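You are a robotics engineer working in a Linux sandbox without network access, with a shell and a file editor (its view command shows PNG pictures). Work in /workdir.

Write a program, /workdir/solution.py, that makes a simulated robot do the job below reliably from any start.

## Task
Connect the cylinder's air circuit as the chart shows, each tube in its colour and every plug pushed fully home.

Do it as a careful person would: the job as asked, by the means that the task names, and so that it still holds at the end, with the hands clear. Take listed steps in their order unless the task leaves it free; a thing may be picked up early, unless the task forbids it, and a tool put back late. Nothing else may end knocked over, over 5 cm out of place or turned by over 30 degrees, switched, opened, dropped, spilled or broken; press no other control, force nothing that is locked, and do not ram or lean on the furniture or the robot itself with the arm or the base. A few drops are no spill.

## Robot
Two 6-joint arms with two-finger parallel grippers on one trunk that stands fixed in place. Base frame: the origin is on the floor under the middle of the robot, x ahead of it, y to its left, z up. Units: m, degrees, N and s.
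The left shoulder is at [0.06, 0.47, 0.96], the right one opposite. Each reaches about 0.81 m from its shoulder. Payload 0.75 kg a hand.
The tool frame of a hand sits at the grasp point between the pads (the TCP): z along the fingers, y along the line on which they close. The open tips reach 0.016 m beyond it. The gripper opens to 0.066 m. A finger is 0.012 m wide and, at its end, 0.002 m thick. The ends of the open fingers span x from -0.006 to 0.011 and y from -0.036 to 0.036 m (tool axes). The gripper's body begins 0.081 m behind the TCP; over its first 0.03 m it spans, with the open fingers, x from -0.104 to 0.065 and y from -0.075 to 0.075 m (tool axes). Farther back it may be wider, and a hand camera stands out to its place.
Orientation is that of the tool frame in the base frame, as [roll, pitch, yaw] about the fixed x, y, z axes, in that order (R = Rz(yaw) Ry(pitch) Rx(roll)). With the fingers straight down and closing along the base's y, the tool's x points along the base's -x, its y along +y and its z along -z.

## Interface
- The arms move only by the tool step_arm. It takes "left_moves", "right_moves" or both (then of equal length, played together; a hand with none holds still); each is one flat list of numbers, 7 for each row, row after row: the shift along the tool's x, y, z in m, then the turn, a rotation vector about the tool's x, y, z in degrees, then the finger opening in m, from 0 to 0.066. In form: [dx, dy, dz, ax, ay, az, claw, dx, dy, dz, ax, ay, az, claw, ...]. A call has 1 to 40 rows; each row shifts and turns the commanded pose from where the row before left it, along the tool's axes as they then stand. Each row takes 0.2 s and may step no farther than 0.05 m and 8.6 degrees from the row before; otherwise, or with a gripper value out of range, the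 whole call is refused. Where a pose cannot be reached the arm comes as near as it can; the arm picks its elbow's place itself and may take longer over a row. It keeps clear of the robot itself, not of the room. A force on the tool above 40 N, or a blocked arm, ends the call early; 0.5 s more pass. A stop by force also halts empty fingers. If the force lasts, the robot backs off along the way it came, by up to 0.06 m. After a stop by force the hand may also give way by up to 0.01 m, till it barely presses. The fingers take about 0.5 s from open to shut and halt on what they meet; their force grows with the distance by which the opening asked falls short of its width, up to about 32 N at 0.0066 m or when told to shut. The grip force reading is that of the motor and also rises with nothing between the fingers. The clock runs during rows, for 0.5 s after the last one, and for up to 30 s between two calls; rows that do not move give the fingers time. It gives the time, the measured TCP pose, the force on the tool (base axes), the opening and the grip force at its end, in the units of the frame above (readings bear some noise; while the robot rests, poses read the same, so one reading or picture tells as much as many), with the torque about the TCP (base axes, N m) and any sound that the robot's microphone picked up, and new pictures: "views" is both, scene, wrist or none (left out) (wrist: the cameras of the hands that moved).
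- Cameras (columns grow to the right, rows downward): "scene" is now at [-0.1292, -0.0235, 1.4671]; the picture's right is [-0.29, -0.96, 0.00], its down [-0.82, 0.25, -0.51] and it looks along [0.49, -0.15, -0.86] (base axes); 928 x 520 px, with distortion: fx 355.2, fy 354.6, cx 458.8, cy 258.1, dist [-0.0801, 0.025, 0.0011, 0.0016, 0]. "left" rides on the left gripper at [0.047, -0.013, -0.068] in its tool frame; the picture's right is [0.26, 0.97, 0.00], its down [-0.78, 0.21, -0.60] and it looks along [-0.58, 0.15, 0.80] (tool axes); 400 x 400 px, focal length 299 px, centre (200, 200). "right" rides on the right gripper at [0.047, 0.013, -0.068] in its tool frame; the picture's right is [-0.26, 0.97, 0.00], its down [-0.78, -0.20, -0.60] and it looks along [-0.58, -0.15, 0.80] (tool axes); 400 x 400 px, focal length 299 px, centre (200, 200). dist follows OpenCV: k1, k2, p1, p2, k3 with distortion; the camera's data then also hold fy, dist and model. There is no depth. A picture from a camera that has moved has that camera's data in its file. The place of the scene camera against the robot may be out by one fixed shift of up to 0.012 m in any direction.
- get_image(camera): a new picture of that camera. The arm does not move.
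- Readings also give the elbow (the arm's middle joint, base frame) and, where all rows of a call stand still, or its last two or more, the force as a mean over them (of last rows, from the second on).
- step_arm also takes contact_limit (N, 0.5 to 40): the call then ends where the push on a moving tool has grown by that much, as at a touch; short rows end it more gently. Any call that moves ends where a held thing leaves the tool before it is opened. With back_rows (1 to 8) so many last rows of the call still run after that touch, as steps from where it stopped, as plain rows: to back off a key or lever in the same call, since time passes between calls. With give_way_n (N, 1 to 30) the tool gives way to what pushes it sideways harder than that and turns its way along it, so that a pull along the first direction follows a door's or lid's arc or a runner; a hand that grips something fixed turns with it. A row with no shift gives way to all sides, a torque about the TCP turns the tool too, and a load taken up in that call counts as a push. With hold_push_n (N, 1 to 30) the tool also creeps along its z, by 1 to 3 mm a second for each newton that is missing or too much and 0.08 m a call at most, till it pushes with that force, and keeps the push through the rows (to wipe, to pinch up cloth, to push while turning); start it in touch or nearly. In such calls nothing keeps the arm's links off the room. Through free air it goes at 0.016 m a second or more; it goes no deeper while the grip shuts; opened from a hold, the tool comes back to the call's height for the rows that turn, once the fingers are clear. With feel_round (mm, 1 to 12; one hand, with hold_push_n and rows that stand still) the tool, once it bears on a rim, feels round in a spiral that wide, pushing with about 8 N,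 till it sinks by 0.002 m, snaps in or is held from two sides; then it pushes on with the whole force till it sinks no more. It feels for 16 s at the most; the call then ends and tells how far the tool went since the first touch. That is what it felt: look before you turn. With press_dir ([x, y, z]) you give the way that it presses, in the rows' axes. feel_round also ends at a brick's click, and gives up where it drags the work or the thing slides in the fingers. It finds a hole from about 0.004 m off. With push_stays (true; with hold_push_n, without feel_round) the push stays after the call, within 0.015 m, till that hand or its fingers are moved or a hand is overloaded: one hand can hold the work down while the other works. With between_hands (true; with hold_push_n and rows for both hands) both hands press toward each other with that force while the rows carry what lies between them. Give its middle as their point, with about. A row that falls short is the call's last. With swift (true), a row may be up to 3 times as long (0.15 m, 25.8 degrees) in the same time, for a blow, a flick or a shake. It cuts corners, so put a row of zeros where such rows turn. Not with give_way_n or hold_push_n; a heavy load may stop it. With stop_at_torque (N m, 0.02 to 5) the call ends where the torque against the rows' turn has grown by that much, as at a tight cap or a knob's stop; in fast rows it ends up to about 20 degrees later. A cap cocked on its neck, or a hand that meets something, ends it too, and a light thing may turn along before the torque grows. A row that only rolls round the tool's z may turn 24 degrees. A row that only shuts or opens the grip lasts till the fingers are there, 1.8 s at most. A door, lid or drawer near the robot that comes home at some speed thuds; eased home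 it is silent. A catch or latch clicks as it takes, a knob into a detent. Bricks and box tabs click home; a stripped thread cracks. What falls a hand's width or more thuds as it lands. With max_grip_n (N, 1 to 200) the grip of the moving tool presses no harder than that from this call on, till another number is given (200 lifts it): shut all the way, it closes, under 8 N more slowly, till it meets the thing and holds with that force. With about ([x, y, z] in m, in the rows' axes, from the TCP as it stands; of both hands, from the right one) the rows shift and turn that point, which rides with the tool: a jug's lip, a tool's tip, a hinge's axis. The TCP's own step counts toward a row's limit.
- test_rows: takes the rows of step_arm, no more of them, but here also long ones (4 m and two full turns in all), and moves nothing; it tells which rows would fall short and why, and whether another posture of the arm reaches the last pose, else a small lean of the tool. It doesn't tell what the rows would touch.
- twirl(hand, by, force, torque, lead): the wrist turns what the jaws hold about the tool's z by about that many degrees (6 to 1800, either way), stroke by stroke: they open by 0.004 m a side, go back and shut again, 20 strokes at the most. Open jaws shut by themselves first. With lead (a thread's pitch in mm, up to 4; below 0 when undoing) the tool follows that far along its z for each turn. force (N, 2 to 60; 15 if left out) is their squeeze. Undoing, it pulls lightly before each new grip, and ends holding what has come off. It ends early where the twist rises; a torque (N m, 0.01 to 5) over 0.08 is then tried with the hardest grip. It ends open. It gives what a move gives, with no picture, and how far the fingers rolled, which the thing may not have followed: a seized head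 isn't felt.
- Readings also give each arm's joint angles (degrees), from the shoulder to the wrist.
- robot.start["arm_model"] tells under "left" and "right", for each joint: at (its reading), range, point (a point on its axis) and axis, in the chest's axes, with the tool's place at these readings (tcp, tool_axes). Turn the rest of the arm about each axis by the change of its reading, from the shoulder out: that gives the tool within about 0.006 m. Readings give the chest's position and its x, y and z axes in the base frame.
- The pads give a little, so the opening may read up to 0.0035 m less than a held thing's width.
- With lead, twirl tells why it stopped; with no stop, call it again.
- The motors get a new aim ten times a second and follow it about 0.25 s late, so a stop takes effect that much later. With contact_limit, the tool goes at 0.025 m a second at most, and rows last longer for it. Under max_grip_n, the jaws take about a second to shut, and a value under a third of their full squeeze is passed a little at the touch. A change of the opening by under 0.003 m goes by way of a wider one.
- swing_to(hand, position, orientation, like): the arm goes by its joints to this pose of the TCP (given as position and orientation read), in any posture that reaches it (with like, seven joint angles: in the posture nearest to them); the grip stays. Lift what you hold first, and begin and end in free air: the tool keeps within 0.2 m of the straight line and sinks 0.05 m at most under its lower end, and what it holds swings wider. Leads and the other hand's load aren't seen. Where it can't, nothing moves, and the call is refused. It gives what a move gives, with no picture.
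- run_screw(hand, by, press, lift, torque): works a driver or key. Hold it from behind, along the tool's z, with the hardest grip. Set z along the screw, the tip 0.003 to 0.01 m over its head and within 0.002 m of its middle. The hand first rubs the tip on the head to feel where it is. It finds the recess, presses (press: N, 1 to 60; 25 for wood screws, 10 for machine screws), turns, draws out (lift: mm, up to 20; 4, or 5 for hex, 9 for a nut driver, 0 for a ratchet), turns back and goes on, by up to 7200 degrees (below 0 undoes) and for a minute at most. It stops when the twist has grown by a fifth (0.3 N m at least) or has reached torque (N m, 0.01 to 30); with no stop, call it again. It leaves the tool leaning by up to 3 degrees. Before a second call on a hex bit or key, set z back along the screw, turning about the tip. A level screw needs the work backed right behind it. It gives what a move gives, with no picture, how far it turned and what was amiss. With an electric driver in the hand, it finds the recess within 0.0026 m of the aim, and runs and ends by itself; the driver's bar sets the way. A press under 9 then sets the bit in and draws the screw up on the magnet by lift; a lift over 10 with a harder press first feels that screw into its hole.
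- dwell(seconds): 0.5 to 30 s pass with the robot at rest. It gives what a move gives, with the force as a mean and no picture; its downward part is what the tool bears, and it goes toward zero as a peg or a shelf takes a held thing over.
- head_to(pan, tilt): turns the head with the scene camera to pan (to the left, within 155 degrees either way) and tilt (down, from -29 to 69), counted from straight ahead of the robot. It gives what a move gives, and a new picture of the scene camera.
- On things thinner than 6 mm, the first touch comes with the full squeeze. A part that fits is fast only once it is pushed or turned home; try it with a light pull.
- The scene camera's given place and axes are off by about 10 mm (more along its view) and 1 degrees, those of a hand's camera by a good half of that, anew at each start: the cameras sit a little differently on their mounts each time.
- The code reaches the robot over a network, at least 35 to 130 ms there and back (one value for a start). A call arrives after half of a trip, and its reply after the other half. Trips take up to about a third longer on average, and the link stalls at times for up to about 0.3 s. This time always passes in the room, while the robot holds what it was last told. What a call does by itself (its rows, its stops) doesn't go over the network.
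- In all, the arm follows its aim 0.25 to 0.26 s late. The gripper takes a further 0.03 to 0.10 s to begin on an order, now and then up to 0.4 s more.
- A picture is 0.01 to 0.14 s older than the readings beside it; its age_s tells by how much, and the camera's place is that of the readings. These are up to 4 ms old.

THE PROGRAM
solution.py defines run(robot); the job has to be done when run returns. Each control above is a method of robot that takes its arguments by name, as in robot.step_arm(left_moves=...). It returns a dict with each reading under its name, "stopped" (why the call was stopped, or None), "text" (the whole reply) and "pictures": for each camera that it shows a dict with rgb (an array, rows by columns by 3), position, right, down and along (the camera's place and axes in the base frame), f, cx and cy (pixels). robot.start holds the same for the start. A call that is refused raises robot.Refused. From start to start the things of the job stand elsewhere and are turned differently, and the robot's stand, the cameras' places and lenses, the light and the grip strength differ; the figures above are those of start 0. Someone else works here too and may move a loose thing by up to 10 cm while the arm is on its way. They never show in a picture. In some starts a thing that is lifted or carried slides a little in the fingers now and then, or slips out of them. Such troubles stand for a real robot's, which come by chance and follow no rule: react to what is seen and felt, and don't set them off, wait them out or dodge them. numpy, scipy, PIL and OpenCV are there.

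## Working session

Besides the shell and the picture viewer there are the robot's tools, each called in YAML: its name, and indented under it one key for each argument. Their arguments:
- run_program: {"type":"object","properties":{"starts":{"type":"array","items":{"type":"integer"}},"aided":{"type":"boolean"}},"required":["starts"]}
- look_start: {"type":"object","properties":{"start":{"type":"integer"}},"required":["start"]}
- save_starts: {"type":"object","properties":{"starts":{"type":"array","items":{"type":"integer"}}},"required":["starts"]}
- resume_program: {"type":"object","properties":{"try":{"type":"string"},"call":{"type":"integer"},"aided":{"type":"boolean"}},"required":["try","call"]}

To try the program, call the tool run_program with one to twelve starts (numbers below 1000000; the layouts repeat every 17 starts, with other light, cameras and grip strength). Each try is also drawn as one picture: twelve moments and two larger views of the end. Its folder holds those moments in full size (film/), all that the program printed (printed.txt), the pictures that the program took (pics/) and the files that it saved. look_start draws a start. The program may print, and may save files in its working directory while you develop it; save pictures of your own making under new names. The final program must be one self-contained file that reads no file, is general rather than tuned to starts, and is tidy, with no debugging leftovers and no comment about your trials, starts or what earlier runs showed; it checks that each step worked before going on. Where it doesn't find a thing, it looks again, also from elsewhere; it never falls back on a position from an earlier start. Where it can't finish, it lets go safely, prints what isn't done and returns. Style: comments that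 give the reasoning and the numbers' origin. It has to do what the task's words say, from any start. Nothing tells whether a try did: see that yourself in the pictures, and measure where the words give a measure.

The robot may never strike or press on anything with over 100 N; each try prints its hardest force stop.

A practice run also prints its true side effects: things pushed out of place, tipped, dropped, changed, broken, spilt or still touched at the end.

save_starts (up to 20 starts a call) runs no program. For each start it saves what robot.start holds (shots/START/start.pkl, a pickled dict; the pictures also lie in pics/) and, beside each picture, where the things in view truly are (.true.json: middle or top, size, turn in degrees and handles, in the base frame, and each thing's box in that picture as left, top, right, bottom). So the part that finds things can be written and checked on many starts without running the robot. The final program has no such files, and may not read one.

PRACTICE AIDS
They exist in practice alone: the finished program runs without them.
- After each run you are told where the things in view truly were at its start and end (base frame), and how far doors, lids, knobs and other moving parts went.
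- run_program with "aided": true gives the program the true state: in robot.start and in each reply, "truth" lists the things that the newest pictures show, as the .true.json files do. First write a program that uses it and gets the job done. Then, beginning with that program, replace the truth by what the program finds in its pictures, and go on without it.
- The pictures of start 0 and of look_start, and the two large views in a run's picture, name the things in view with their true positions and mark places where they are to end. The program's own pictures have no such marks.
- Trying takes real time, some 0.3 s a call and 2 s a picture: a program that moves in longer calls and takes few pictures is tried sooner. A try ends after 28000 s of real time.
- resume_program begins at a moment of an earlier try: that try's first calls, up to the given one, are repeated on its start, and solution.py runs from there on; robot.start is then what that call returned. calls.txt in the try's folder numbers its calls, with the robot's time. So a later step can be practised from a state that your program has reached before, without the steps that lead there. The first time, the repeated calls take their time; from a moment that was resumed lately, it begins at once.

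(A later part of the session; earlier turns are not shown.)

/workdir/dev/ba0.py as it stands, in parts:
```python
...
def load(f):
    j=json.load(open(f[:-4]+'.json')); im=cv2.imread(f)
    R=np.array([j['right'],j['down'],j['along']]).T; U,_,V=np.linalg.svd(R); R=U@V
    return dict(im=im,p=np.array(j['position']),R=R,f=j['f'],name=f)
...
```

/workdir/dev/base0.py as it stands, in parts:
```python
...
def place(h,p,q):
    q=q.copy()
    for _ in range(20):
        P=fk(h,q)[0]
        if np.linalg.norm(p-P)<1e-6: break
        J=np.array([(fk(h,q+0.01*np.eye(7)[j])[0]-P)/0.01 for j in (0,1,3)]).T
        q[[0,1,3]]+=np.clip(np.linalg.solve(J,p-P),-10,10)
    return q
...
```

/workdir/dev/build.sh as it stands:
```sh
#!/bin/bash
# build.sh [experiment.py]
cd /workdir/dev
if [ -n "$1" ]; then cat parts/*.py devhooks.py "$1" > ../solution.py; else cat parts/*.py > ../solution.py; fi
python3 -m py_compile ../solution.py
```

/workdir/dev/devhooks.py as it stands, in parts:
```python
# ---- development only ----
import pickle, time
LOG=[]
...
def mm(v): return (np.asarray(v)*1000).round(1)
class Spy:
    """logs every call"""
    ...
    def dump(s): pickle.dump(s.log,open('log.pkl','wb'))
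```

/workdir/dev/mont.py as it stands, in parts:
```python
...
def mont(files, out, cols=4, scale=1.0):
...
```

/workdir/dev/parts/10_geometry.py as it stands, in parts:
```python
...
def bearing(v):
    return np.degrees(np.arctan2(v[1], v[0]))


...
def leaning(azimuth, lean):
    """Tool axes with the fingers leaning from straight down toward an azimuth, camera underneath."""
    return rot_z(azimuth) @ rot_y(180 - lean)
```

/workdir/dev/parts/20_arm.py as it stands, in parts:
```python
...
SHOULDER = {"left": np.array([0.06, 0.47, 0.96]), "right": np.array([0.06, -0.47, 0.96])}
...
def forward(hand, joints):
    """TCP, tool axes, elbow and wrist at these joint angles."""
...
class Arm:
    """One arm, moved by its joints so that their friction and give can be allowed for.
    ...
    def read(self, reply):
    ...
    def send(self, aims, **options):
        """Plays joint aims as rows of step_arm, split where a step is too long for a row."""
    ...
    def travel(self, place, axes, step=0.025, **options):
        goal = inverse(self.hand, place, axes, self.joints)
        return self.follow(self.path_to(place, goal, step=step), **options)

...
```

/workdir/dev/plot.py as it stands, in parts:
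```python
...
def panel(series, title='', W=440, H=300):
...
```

run_program:
  starts: [0,7]

```text
start 0: the program ran to its end; ended at 135 s after 164 calls; force stops 0; side effects: none; picture: runs/010_start0/film.png
truly, at the start (base frame, m): blue air tube middle [0.377, 0.332, 0.743]; blue tube plug middle [0.369, 0.221, 0.746], turned 9.0 degrees; blue tube plug middle [0.421, 0.229, 0.746], turned 9.0 degrees; blue air tube middle [0.67, -0.38, 0.743]; blue tube plug middle [0.611, -0.284, 0.746], turned 18.0 degrees; blue tube plug middle [0.66, -0.268, 0.746], turned 18.0 degrees; yellow air tube middle [0.446, -0.365, 0.743]; yellow tube plug middle [0.44, -0.253, 0.746], turned -10.0 degrees; yellow tube plug middle [0.491, -0.263, 0.746], turned -10.0 degrees; red air tube middle [0.687, 0.343, 0.743]; red tube plug middle [0.65, 0.238, 0.746], turned -6.0 degrees; red tube plug middle [0.701, 0.232, 0.746], turned -6.0 degrees; red air tube middle [0.535, 0.359, 0.743]; red tube plug middle [0.503, 0.252, 0.746], turned -4.0 degrees; red tube plug middle [0.555, 0.249, 0.746], turned -4.0 degrees; hand wheel middle [0.46, 0.885, 0.747], turned -90.0 degrees
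truly, at the end (base frame, m): blue air tube middle [0.377, 0.332, 0.743]; blue tube plug middle [0.369, 0.221, 0.746], turned 9.0 degrees; blue tube plug middle [0.421, 0.229, 0.746], turned 9.0 degrees; blue air tube middle [0.67, -0.38, 0.743]; blue tube plug middle [0.611, -0.284, 0.746], turned 18.0 degrees; blue tube plug middle [0.66, -0.268, 0.746], turned 18.0 degrees; yellow air tube middle [0.446, -0.365, 0.743]; yellow tube plug middle [0.44, -0.253, 0.746], turned -10.0 degrees; yellow tube plug middle [0.491, -0.263, 0.746], turned -10.0 degrees; red air tube middle [0.687, 0.343, 0.743]; red tube plug middle [0.65, 0.238, 0.746], turned -6.0 degrees; red tube plug middle [0.701, 0.232, 0.746], turned -6.0 degrees; red air tube middle [0.535, 0.359, 0.743]; red tube plug middle [0.503, 0.252, 0.746], turned -4.0 degrees; red tube plug middle [0.555, 0.249, 0.746], turned -4.0 degrees; hand wheel middle [0.46, 0.885, 0.747], turned -90.0 degrees
[ 41.67460956  19.52677019 126.43305287   0.6        -17.7
  -0.5       ]
t: 135.3
left_position: [0.3118, 0.7289, 0.9717]
left_orientation: [-178.7, -1.5, 179.9]
left_force: [0.7, 0.1, -0.2]
left_moment: [-0.03, 0.01, -0.01]
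left_finger_gap: 0.0659
left_grip_force: 0.1
left_joint angles: [-45.7, 3.9, 0.0, 102.3, -0.2, 75.7, -45.8]
left_elbow: [0.116, 0.527, 1.255]
right_position: [0.2999, -0.4492, 1.0409]
right_orientation: [-179.9, -1.8, -179.9]
right_force: [-0.6, 0.4, -2.3]
right_moment: [0.02, -0.11, 0.01]
right_finger_gap: 0.0659
right_grip_force: 0.0
right_joint angles: [5.0, -21.0, 0.0, 115.0, 0.0, 87.9, 4.8]
right_elbow: [0.0077, -0.474, 1.261]
chest position: [-0.0, 0.0001, 0.9599]
chest axes: [[1.0, 0.0, 0.0], [0.0, 1.0, 0.0], [0.0, 0.0, 1.0]]
head pan, tilt: [-16.8, 59.3]

start 7: the program ran to its end; ended at 135 s after 164 calls; force stops 0; side effects: none; picture: runs/010_start7/film.png
truly, at the start (base frame, m): blue air tube middle [0.328, 0.333, 0.744]; blue tube plug middle [0.272, 0.236, 0.746], turned -13.0 degrees; blue tube plug middle [0.322, 0.222, 0.746], turned -18.0 degrees; blue air tube middle [0.464, -0.399, 0.743]; blue tube plug middle [0.494, -0.291, 0.746], turned -29.0 degrees; blue tube plug middle [0.539, -0.316, 0.746], turned -29.0 degrees; yellow air tube middle [0.352, -0.393, 0.743]; yellow tube plug middle [0.339, -0.282, 0.746], turned -7.0 degrees; yellow tube plug middle [0.391, -0.288, 0.746], turned -7.0 degrees; red air tube middle [0.569, 0.32, 0.743]; red tube plug middle [0.502, 0.23, 0.746], turned -24.0 degrees; red tube plug middle [0.55, 0.21, 0.746], turned -24.0 degrees; red air tube middle [0.341, 0.345, 0.745]; red tube plug middle [0.369, 0.236, 0.747], turned 21.0 degrees; red tube plug middle [0.415, 0.261, 0.746], turned 28.0 degrees; circuit chart middle [0.727, 0.046, 0.873], turned -87.0 degrees
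truly, at the end (base frame, m): blue air tube middle [0.328, 0.333, 0.744]; blue tube plug middle [0.272, 0.236, 0.746], turned -13.0 degrees; blue tube plug middle [0.322, 0.222, 0.746], turned -18.0 degrees; blue air tube middle [0.464, -0.399, 0.743]; blue tube plug middle [0.494, -0.291, 0.746], turned -29.0 degrees; blue tube plug middle [0.539, -0.316, 0.746], turned -29.0 degrees; yellow air tube middle [0.352, -0.393, 0.743]; yellow tube plug middle [0.339, -0.282, 0.746], turned -7.0 degrees; yellow tube plug middle [0.391, -0.288, 0.746], turned -7.0 degrees; red air tube middle [0.569, 0.32, 0.743]; red tube plug middle [0.502, 0.23, 0.746], turned -24.0 degrees; red tube plug middle [0.55, 0.21, 0.746], turned -24.0 degrees; red air tube middle [0.341, 0.345, 0.745]; red tube plug middle [0.369, 0.236, 0.747], turned 21.0 degrees; red tube plug middle [0.415, 0.261, 0.746], turned 28.0 degrees; circuit chart middle [0.727, 0.046, 0.873], turned -87.0 degrees
[ 41.6216887   19.71094484 126.58690088  -0.8        -18.4
   0.8       ]
t: 134.8
left_position: [0.3746, 0.187, 1.021]
left_orientation: [179.5, -0.6, -180.0]
left_force: [1.0, 0.7, -0.3]
left_moment: [0.01, 0.01, 0.0]
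left_finger_gap: 0.066
left_grip_force: 0.0
left_joint angles: [42.0, 13.2, 0.0, 80.2, 0.0, 87.5, 42.0]
left_elbow: [0.1539, 0.385, 1.2381]
right_position: [0.3, -0.4493, 1.0407]
right_orientation: [179.9, -1.8, -179.6]
right_force: [0.2, 0.4, -2.1]
right_moment: [0.03, -0.12, -0.01]
right_finger_gap: 0.066
right_grip_force: 0.0
right_joint angles: [4.8, -21.0, 0.0, 115.1, 0.2, 87.8, 4.3]
right_elbow: [0.008, -0.474, 1.261]
chest position: [0.0002, 0.0, 0.9599]
chest axes: [[1.0, 0.0, 0.0], [0.0, 1.0, 0.0], [0.0, 0.0, 1.0]]
head pan, tilt: [9.0, 61.5]
```

```bash
cd /workdir; cat > /tmp/a.py <<'E'
import sys; sys.path.insert(0,'/workdir/dev')
import pickle, numpy as np; from mont import mont; from plot import panel
ims=[]
for s in (0,7):
    out=pickle.load(open(f'runs/010_start{s}/out.pkl','rb'))
    print(np.array([d[2]-out['zero'][0][2] for d in out['zero']]).T*1000)
    for j in (0,2,4):
        D=out['j%d'%j]; C=np.array([d[0] for d in D]); M=np.array([d[1] for d in D]); P=np.array([d[2] for d in D])
        ims.append(panel([(C[:24,j]-C[0,j],M[:24,j]-C[0,j]),(C[26:,j]-C[0,j],M[26:,j]-C[0,j])],f's{s} j{j}'))
        ims.append(panel([(np.arange(50),M[:,k]-M[0,k]) for k in (0,1,2,4) if k!=j],f'other joints'))
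mont(ims,'/tmp/m.png',4)
E
python3 /tmp/a.py
```

```text
[[ 0.  -0.2 -0.3 -0.4 -0.5 -0.6 -0.7 -0.7]
 [ 0.  -0.1 -0.3 -0.7 -0.8 -0.9 -1.  -0.9]
 [ 0.  -0.3 -0.5 -0.6 -0.8 -1.  -1.1 -1.2]]
[[ 0.  -0.2 -0.2 -0.3 -0.4 -0.4 -0.4 -0.4]
 [ 0.  -0.1 -0.2 -0.3 -0.4 -0.5 -0.6 -0.6]
 [ 0.  -0.1 -0.3 -0.4 -0.6 -0.8 -1.  -1.1]]
```

View /tmp/m.png

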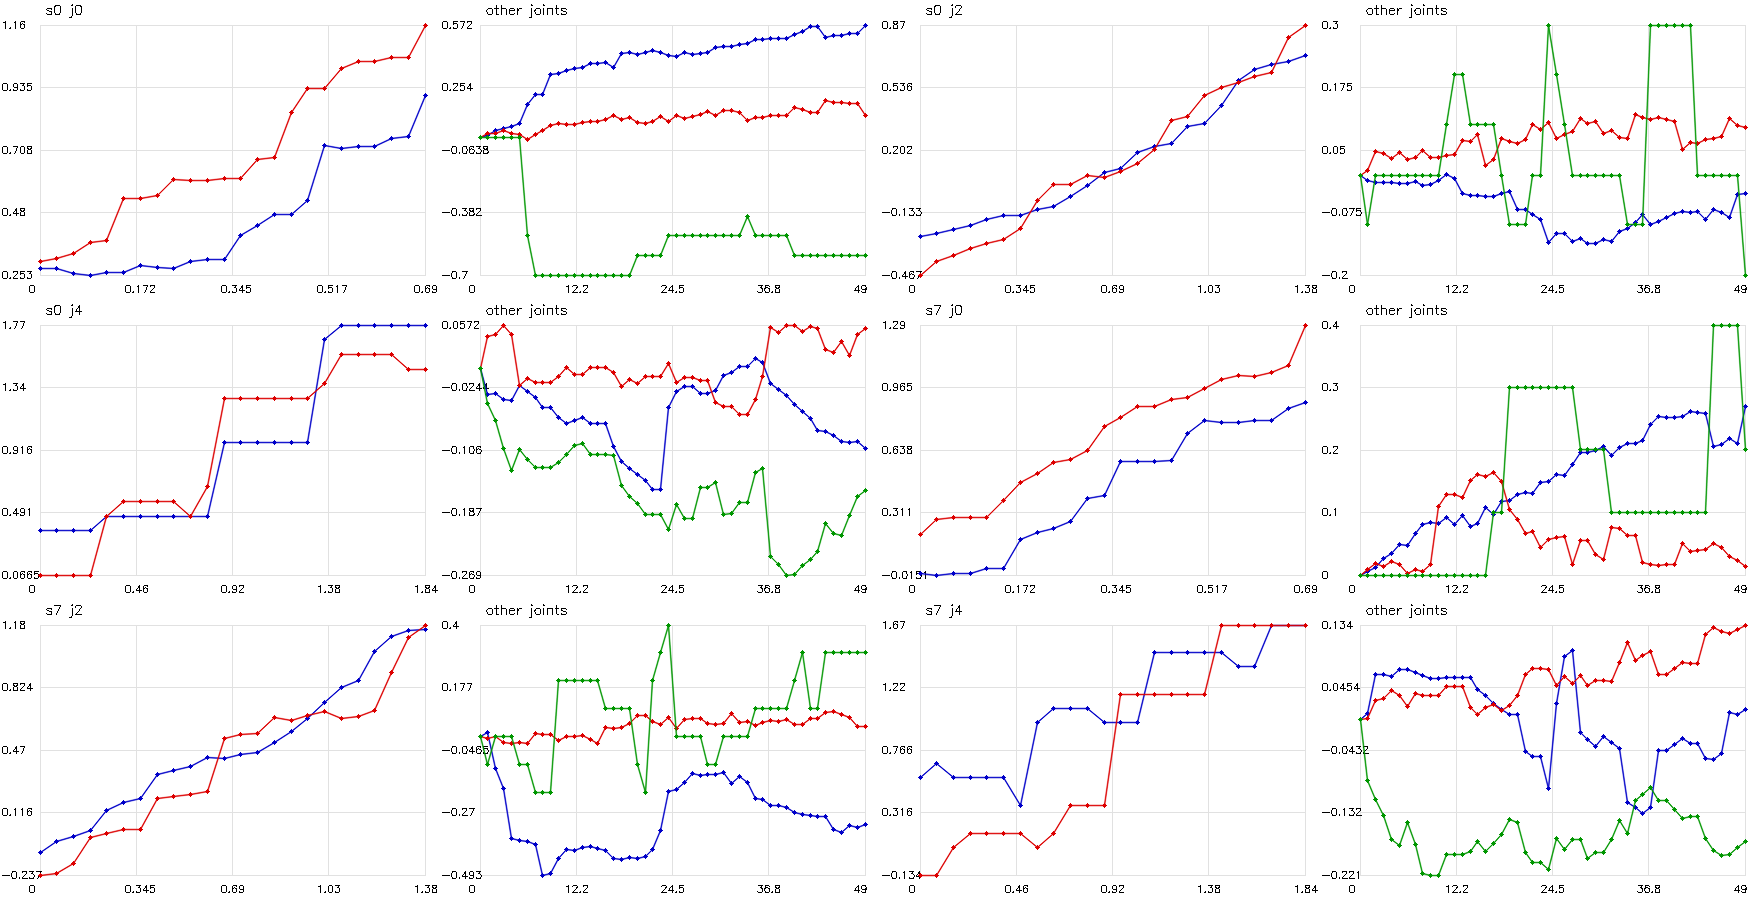

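```bash
cd /workdir; cat > /tmp/a.py <<'E'
import sys; sys.path.insert(0,'/workdir/dev')
import pickle, numpy as np; from mont import mont; from plot import panel
ims=[]
for s in (0,7):
    out=pickle.load(open(f'runs/010_start{s}/out.pkl','rb'))
    D=sum([out[k] for k in ('zero','j0','j2','j4')],[])
    C=np.array([d[0] for d in D]); M=np.array([d[1] for d in D]); P=np.array([d[2]-d[3] for d in D])*1000; n=np.arange(len(D))
    ims.append(panel([(n,P[:,k]) for k in range(3)],f's{s} pos err xyz',880))
    ims.append(panel([(n,(M-C)[:,k]) for k in (0,1,2,4)],f'j1 j2 j4 j6',880))
    ims.append(panel([(n,(M-C)[:,k]) for k in (3,5)],f'j5 j7',880))
    log=pickle.load(open(f'runs/010_start{s}/log.pkl','rb'))
    F=np.array([l[3]['right_force'] for l in log[2:-1]]); ims.append(panel([(np.arange(len(F)),F[:,k]) for k in range(3)],'F',880))
mont(ims,'/tmp/m.png',2)
E
python3 /tmp/a.py
```

```text
(no output)
```

View /tmp/m.png

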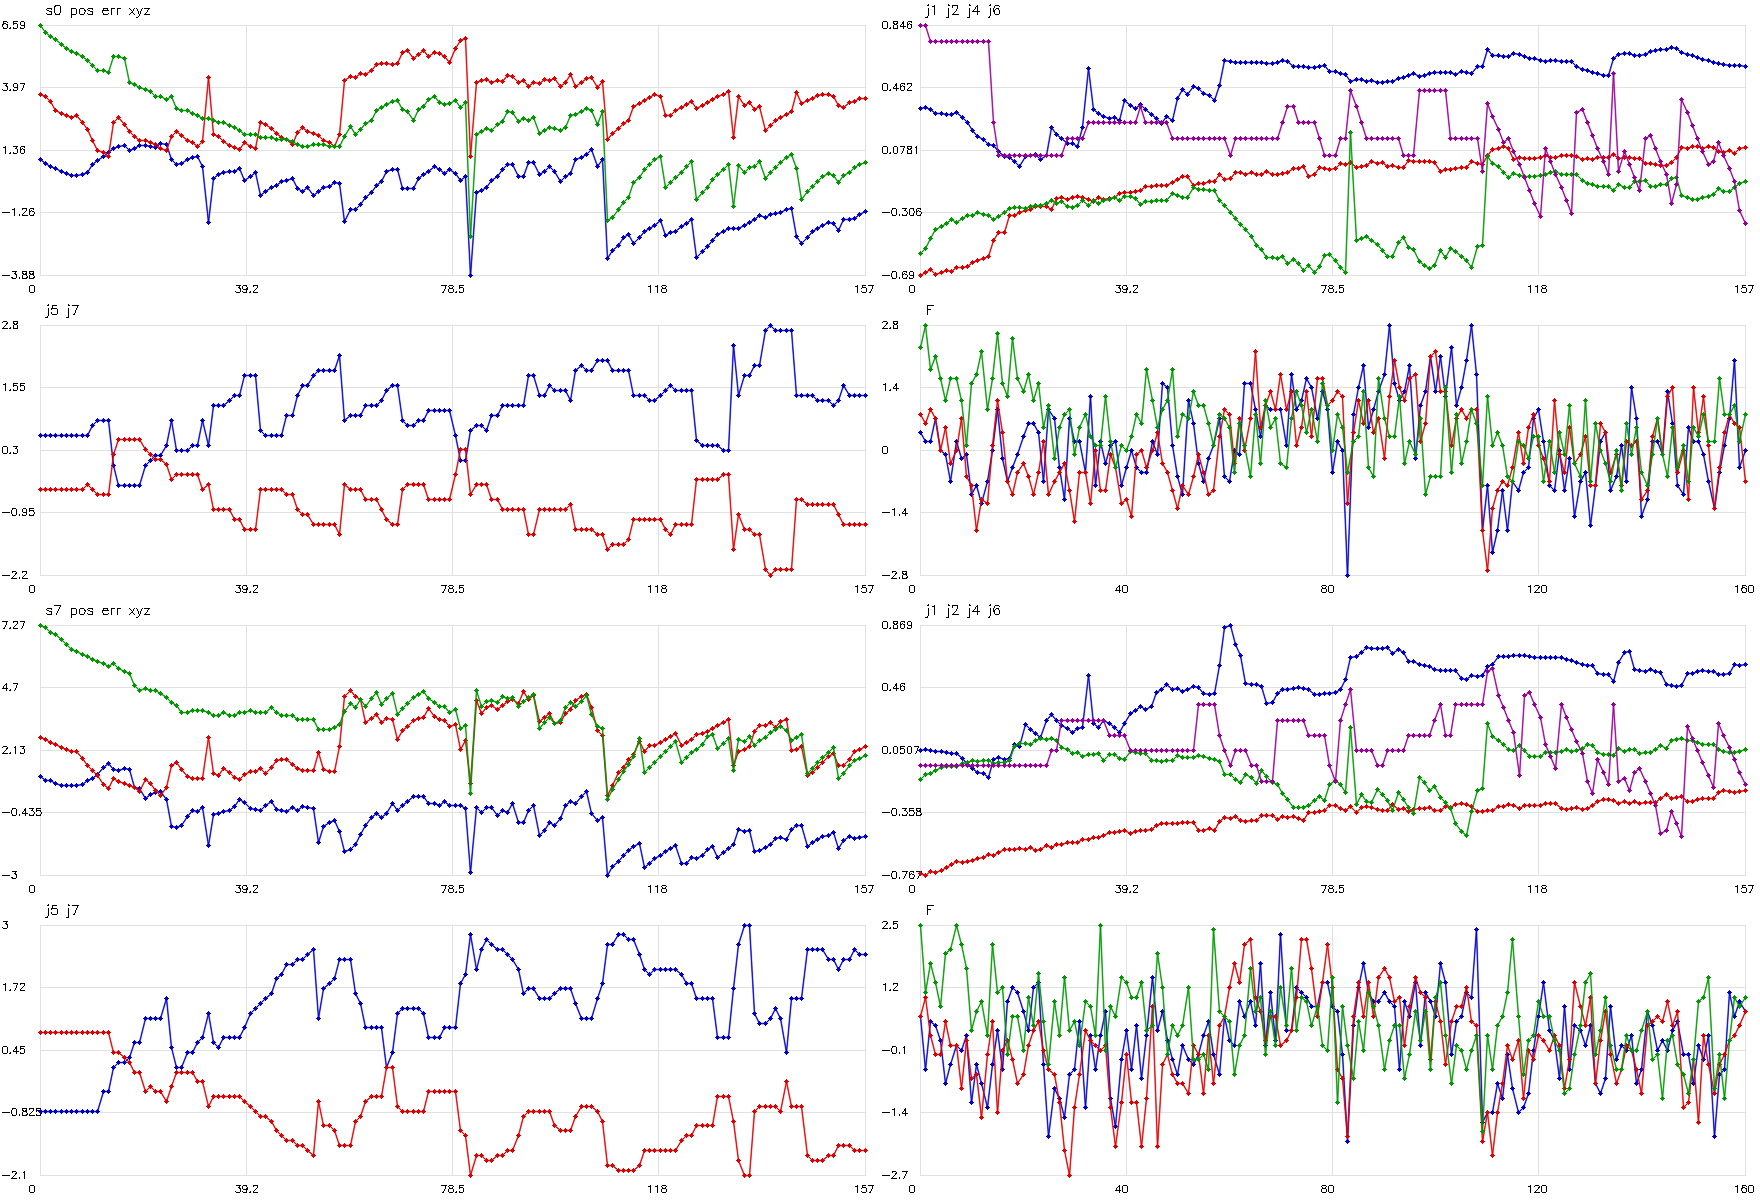

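```bash
cd /workdir/dev; cat > /tmp/exp.py <<'E'
def run(robot):
    robot=Spy(robot)
    R=Arm(robot,'right'); p=np.array([0.42,-0.15,0.85]); T=leaning(bearing(p-SHOULDER['right']),52)
    R.travel(p+[0,0,0.1],T); R.travel(p,T); print(R.joints)
    k=int(os.getcwd().split('start')[-1])
    out={}
    q0=R.aim.copy()
    if k==0:
        for name,row,n in (('y 0.04mm',[0,4e-5,0,0,0,0,.066],6),('y -0.14mm',[0,-1.4e-4,0,0,0,0,.066],2),('rz .04',[0,0,0,0,0,0.04,.066],4),('rz .004',[0,0,0,0,0,0.004,.066],20)):
            p0,a0=R.place,R.axes
            for i in range(n): R.read(robot.step_arm(right_moves=row*40))
            print(name,'asked',np.array(row[:6])*40*n,'got',mm((R.place-p0)@a0),np.degrees(cv2.Rodrigues(a0.T@R.axes)[0].ravel()).round(2))
    else:
        def rec(key,aims):
            out[key]=[]
            for a in aims:
                w=np.eye(6)[5]*{17:1.5,34:4}[k]
                R.send([a+w,a]); out[key].append((a.copy(),R.joints.copy(),R.place.copy(),forward('right',a)[0],R.reply['right_joint angles']))
        rec('zero',[q0]*8)
        for j,d in ((0,0.03),(2,0.06),(4,0.08)):
            e=np.eye(6)[j]*d
            seq=list(range(1,25))+[-10,0]+list(range(1,25))
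            rec('j%d'%j,[q0+e*k for k in seq]); R.send([q0])
        pickle.dump(out,open('out.pkl','wb'))
    robot.dump()
E
sed -i 's/^import pickle, time/import pickle, time, os/' devhooks.py; ./build.sh /tmp/exp.py
```

```text
(no output)
```

run_program:
  starts: [0,17,34]

```text
start 0: the program ran to its end; ended at 280 s after 34 calls; force stops 0; side effects: none; picture: runs/011_start0/film.png
truly, at the start (base frame, m): blue air tube middle [0.377, 0.332, 0.743]; blue tube plug middle [0.369, 0.221, 0.746], turned 9.0 degrees; blue tube plug middle [0.421, 0.229, 0.746], turned 9.0 degrees; blue air tube middle [0.67, -0.38, 0.743]; blue tube plug middle [0.611, -0.284, 0.746], turned 18.0 degrees; blue tube plug middle [0.66, -0.268, 0.746], turned 18.0 degrees; yellow air tube middle [0.446, -0.365, 0.743]; yellow tube plug middle [0.44, -0.253, 0.746], turned -10.0 degrees; yellow tube plug middle [0.491, -0.263, 0.746], turned -10.0 degrees; red air tube middle [0.687, 0.343, 0.743]; red tube plug middle [0.65, 0.238, 0.746], turned -6.0 degrees; red tube plug middle [0.701, 0.232, 0.746], turned -6.0 degrees; red air tube middle [0.535, 0.359, 0.743]; red tube plug middle [0.503, 0.252, 0.746], turned -4.0 degrees; red tube plug middle [0.555, 0.249, 0.746], turned -4.0 degrees; hand wheel middle [0.46, 0.885, 0.747], turned -90.0 degrees
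truly, at the end (base frame, m): blue air tube middle [0.377, 0.332, 0.743]; blue tube plug middle [0.369, 0.221, 0.746], turned 9.0 degrees; blue tube plug middle [0.421, 0.229, 0.746], turned 9.0 degrees; blue air tube middle [0.67, -0.38, 0.743]; yellow air tube middle [0.446, -0.365, 0.743]; yellow tube plug middle [0.44, -0.253, 0.746], turned -10.0 degrees; red air tube middle [0.687, 0.343, 0.743]; red tube plug middle [0.65, 0.238, 0.746], turned -6.0 degrees; red tube plug middle [0.701, 0.232, 0.746], turned -6.0 degrees; red air tube middle [0.535, 0.359, 0.743]; red tube plug middle [0.503, 0.252, 0.746], turned -4.0 degrees; red tube plug middle [0.555, 0.249, 0.746], turned -4.0 degrees; hand wheel middle [0.46, 0.885, 0.747], turned -90.0 degrees; circuit chart middle [0.814, -0.087, 0.873], turned -98.0 degrees; drive wheel middle [0.589, 0.924, 0.763], turned -70.0 degrees
[ 41.57186907  19.46886007 126.72588163  -0.3        -18.2
   0.4       ]
y 0.04mm asked [0.     0.0096 0.     0.     0.     0.    ] got [ 5.6 -1.4  1.3] [-0.02  0.2   0.06]
y -0.14mm asked [ 0.     -0.0112  0.      0.      0.      0.    ] got [ 0.2 -6.6  0.7] [-0.08  0.1  -0.06]
rz .04 asked [0.  0.  0.  0.  0.  6.4] got [ 0.6 -1.7  0.6] [0.26 0.05 6.17]
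rz .004 asked [0.  0.  0.  0.  0.  3.2] got [ 0.9  0.1 -0.3] [-0.02  0.19  0.09]

start 17: the program ran to its end; ended at 162 s after 163 calls; force stops 0; side effects: none; picture: runs/011_start17/film.png
truly, at the start (base frame, m): blue air tube middle [0.377, 0.332, 0.743]; blue tube plug middle [0.369, 0.221, 0.746], turned 9.0 degrees; blue tube plug middle [0.421, 0.229, 0.746], turned 9.0 degrees; blue air tube middle [0.67, -0.38, 0.743]; blue tube plug middle [0.611, -0.284, 0.746], turned 18.0 degrees; blue tube plug middle [0.66, -0.268, 0.746], turned 18.0 degrees; yellow air tube middle [0.446, -0.365, 0.743]; yellow tube plug middle [0.44, -0.253, 0.746], turned -10.0 degrees; yellow tube plug middle [0.491, -0.263, 0.746], turned -10.0 degrees; red air tube middle [0.687, 0.343, 0.743]; red tube plug middle [0.65, 0.238, 0.746], turned -6.0 degrees; red tube plug middle [0.701, 0.232, 0.746], turned -6.0 degrees; red air tube middle [0.535, 0.359, 0.743]; red tube plug middle [0.503, 0.252, 0.746], turned -4.0 degrees; red tube plug middle [0.555, 0.249, 0.746], turned -4.0 degrees
truly, at the end (base frame, m): blue air tube middle [0.377, 0.332, 0.743]; blue tube plug middle [0.369, 0.221, 0.746], turned 9.0 degrees; blue tube plug middle [0.421, 0.229, 0.746], turned 9.0 degrees; blue air tube middle [0.67, -0.38, 0.743]; yellow air tube middle [0.446, -0.365, 0.743]; yellow tube plug middle [0.44, -0.253, 0.746], turned -10.0 degrees; red air tube middle [0.687, 0.343, 0.743]; red tube plug middle [0.65, 0.238, 0.746], turned -6.0 degrees; red tube plug middle [0.701, 0.232, 0.746], turned -6.0 degrees; red air tube middle [0.535, 0.359, 0.743]; red tube plug middle [0.503, 0.252, 0.746], turned -4.0 degrees; red tube plug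 middle [0.555, 0.249, 0.746], turned -4.0 degrees; circuit chart middle [0.814, -0.087, 0.873], turned -98.0 degrees
[ 41.6942297   19.52096241 126.65247085   0.9        -18.1
  -0.3       ]

start 34: the program ran to its end; ended at 166 s after 163 calls; force stops 0; side effects: none; picture: runs/011_start34/film.png
truly, at the start (base frame, m): blue air tube middle [0.377, 0.332, 0.743]; blue tube plug middle [0.369, 0.221, 0.746], turned 9.0 degrees; blue tube plug middle [0.421, 0.229, 0.746], turned 9.0 degrees; blue air tube middle [0.67, -0.38, 0.743]; blue tube plug middle [0.611, -0.284, 0.746], turned 18.0 degrees; blue tube plug middle [0.66, -0.268, 0.746], turned 18.0 degrees; yellow air tube middle [0.446, -0.365, 0.743]; yellow tube plug middle [0.44, -0.253, 0.746], turned -10.0 degrees; yellow tube plug middle [0.491, -0.263, 0.746], turned -10.0 degrees; red air tube middle [0.687, 0.343, 0.743]; red tube plug middle [0.65, 0.238, 0.746], turned -6.0 degrees; red tube plug middle [0.701, 0.232, 0.746], turned -6.0 degrees; red air tube middle [0.535, 0.359, 0.743]; red tube plug middle [0.503, 0.252, 0.746], turned -4.0 degrees; red tube plug middle [0.555, 0.249, 0.746], turned -4.0 degrees; drive wheel middle [0.589, 0.924, 0.763], turned -70.0 degrees
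truly, at the end (base frame, m): blue air tube middle [0.377, 0.332, 0.743]; blue tube plug middle [0.369, 0.221, 0.746], turned 9.0 degrees; blue tube plug middle [0.421, 0.229, 0.746], turned 9.0 degrees; blue air tube middle [0.67, -0.38, 0.743]; yellow air tube middle [0.446, -0.365, 0.743]; yellow tube plug middle [0.44, -0.253, 0.746], turned -10.0 degrees; red air tube middle [0.687, 0.343, 0.743]; red tube plug middle [0.65, 0.238, 0.746], turned -6.0 degrees; red tube plug middle [0.701, 0.232, 0.746], turned -6.0 degrees; red air tube middle [0.535, 0.359, 0.743]; red tube plug middle [0.503, 0.252, 0.746], turned -4.0 degrees; red tube plug middle [0.555, 0.249, 0.746], turned -4.0 degrees; drive wheel middle [0.589, 0.924, 0.763], turned -70.0 degrees; circuit chart middle [0.814, -0.087, 0.873], turned -98.0 degrees
[ 41.40585975  19.29489819 126.68273105  -1.2        -17.8
   1.5       ]
```

```bash
cd /workdir; sed -i 's/for s in (0,7)/for s in (17,34)/; s/010_start/011_start/g' /tmp/a.py; python3 /tmp/a.py
```

```text
(no output)
```

View /tmp/m.png

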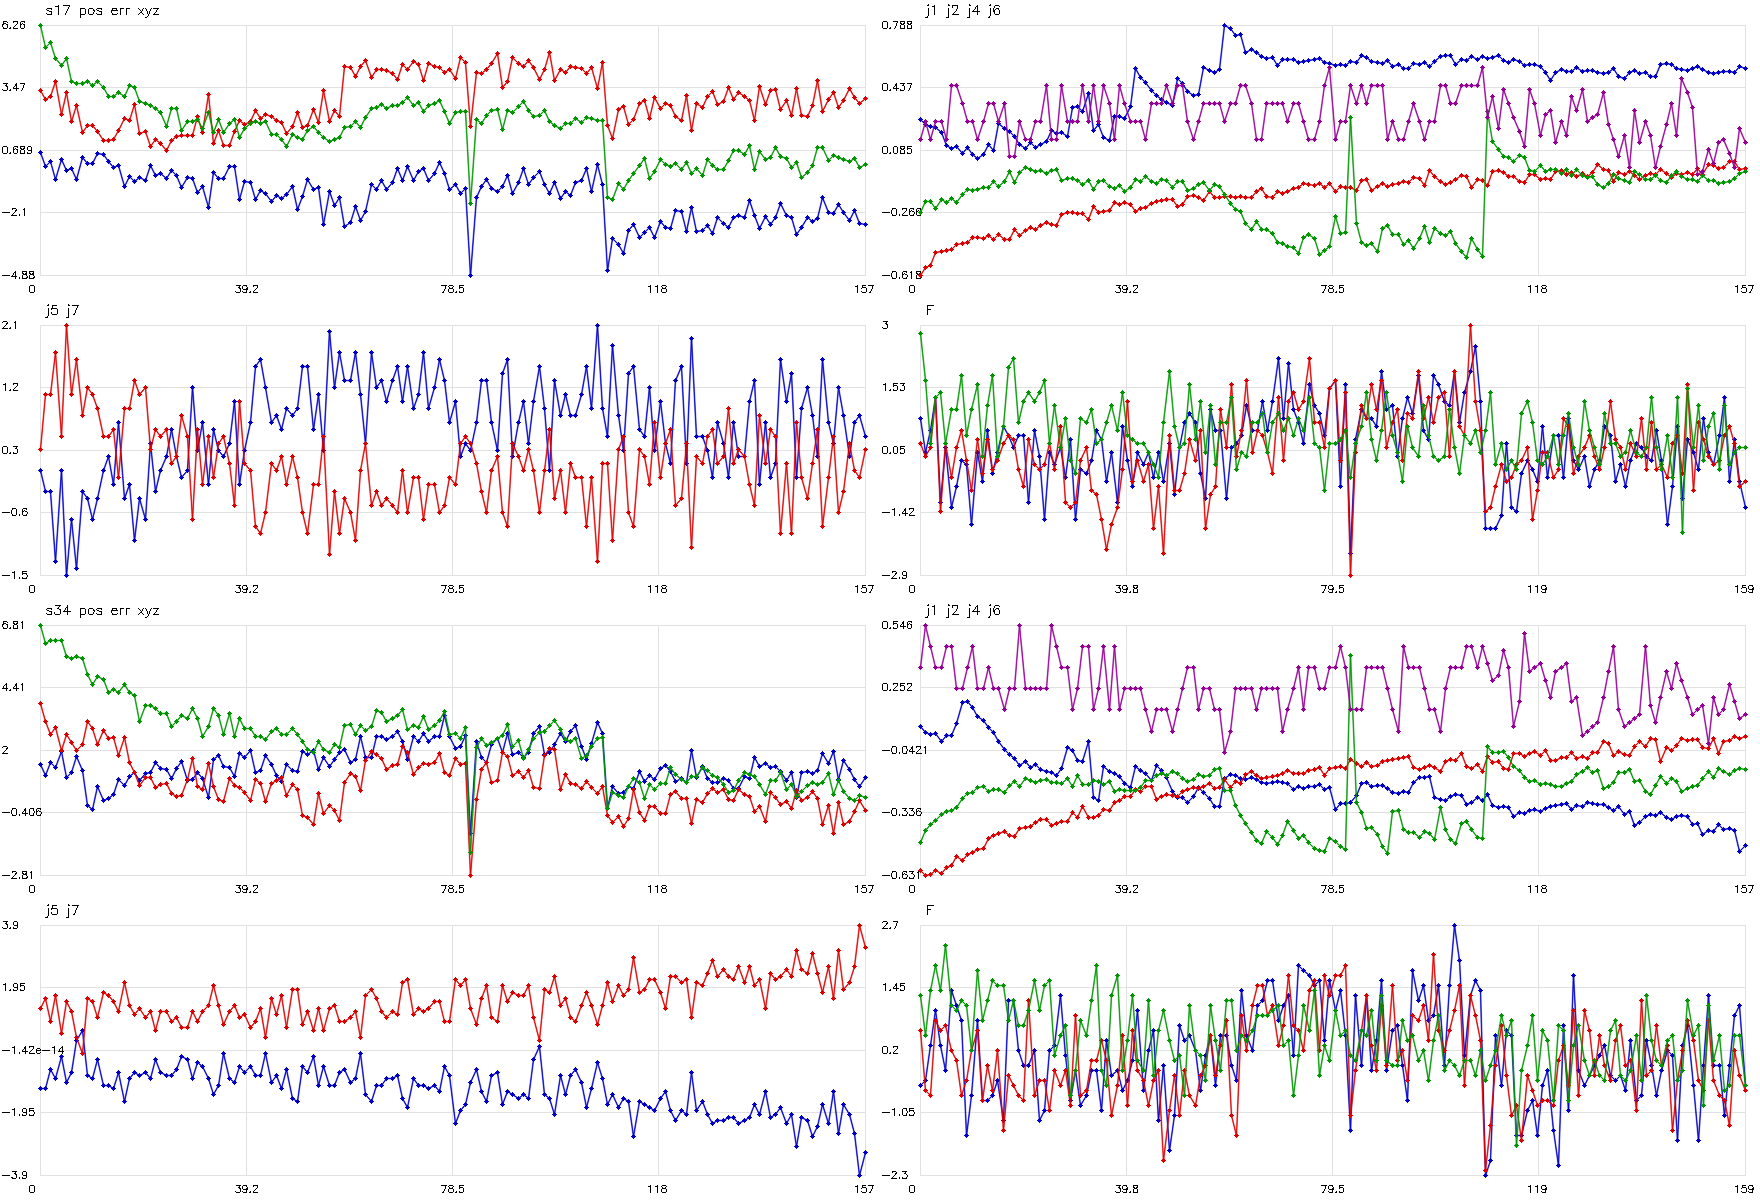

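```bash
cd /workdir; cat > /tmp/a.py <<'E'
import sys; sys.path.insert(0,'/workdir/dev')
import cv2, numpy as np, json; from mont import mont
ims=[]
for f,(x,y) in (('009_start0/pics/016_right',(190,120)),('009_start0/pics/036_right',(190,100)),('006_start0/pics/012_left',(215,125)),('005_start0/pics/051_right',(200,130)),('004_start0/pics/024_right',(190,105)),('004_start0/pics/022_left',(190,100))):
    im=cv2.imread('runs/'+f+'.png')[max(0,y-100):max(0,y-100)+200,x-70:x+70]
    im=(255*(im/255.)**0.8).astype(np.uint8)
    ims.append(cv2.resize(im,None,fx=4,fy=4,interpolation=cv2.INTER_CUBIC))
mont(ims,'/tmp/m.png',3)
t=json.load(open('shots/0/pics/000_scene.true.json')); print([x for x in (t if isinstance(t,list) else t['things']) if 'plug' in x['name']][0])
E
python3 /tmp/a.py
```

```text
{'name': 'blue tube plug', 'centre': [0.369, 0.221, 0.746], 'size': [0.015, 0.013, 0.039], 'yaw': 9.0, 'tilt': 90, 'foot_top_z': [0.737, 0.756], 'box': [282, 254, 299, 263]}
```

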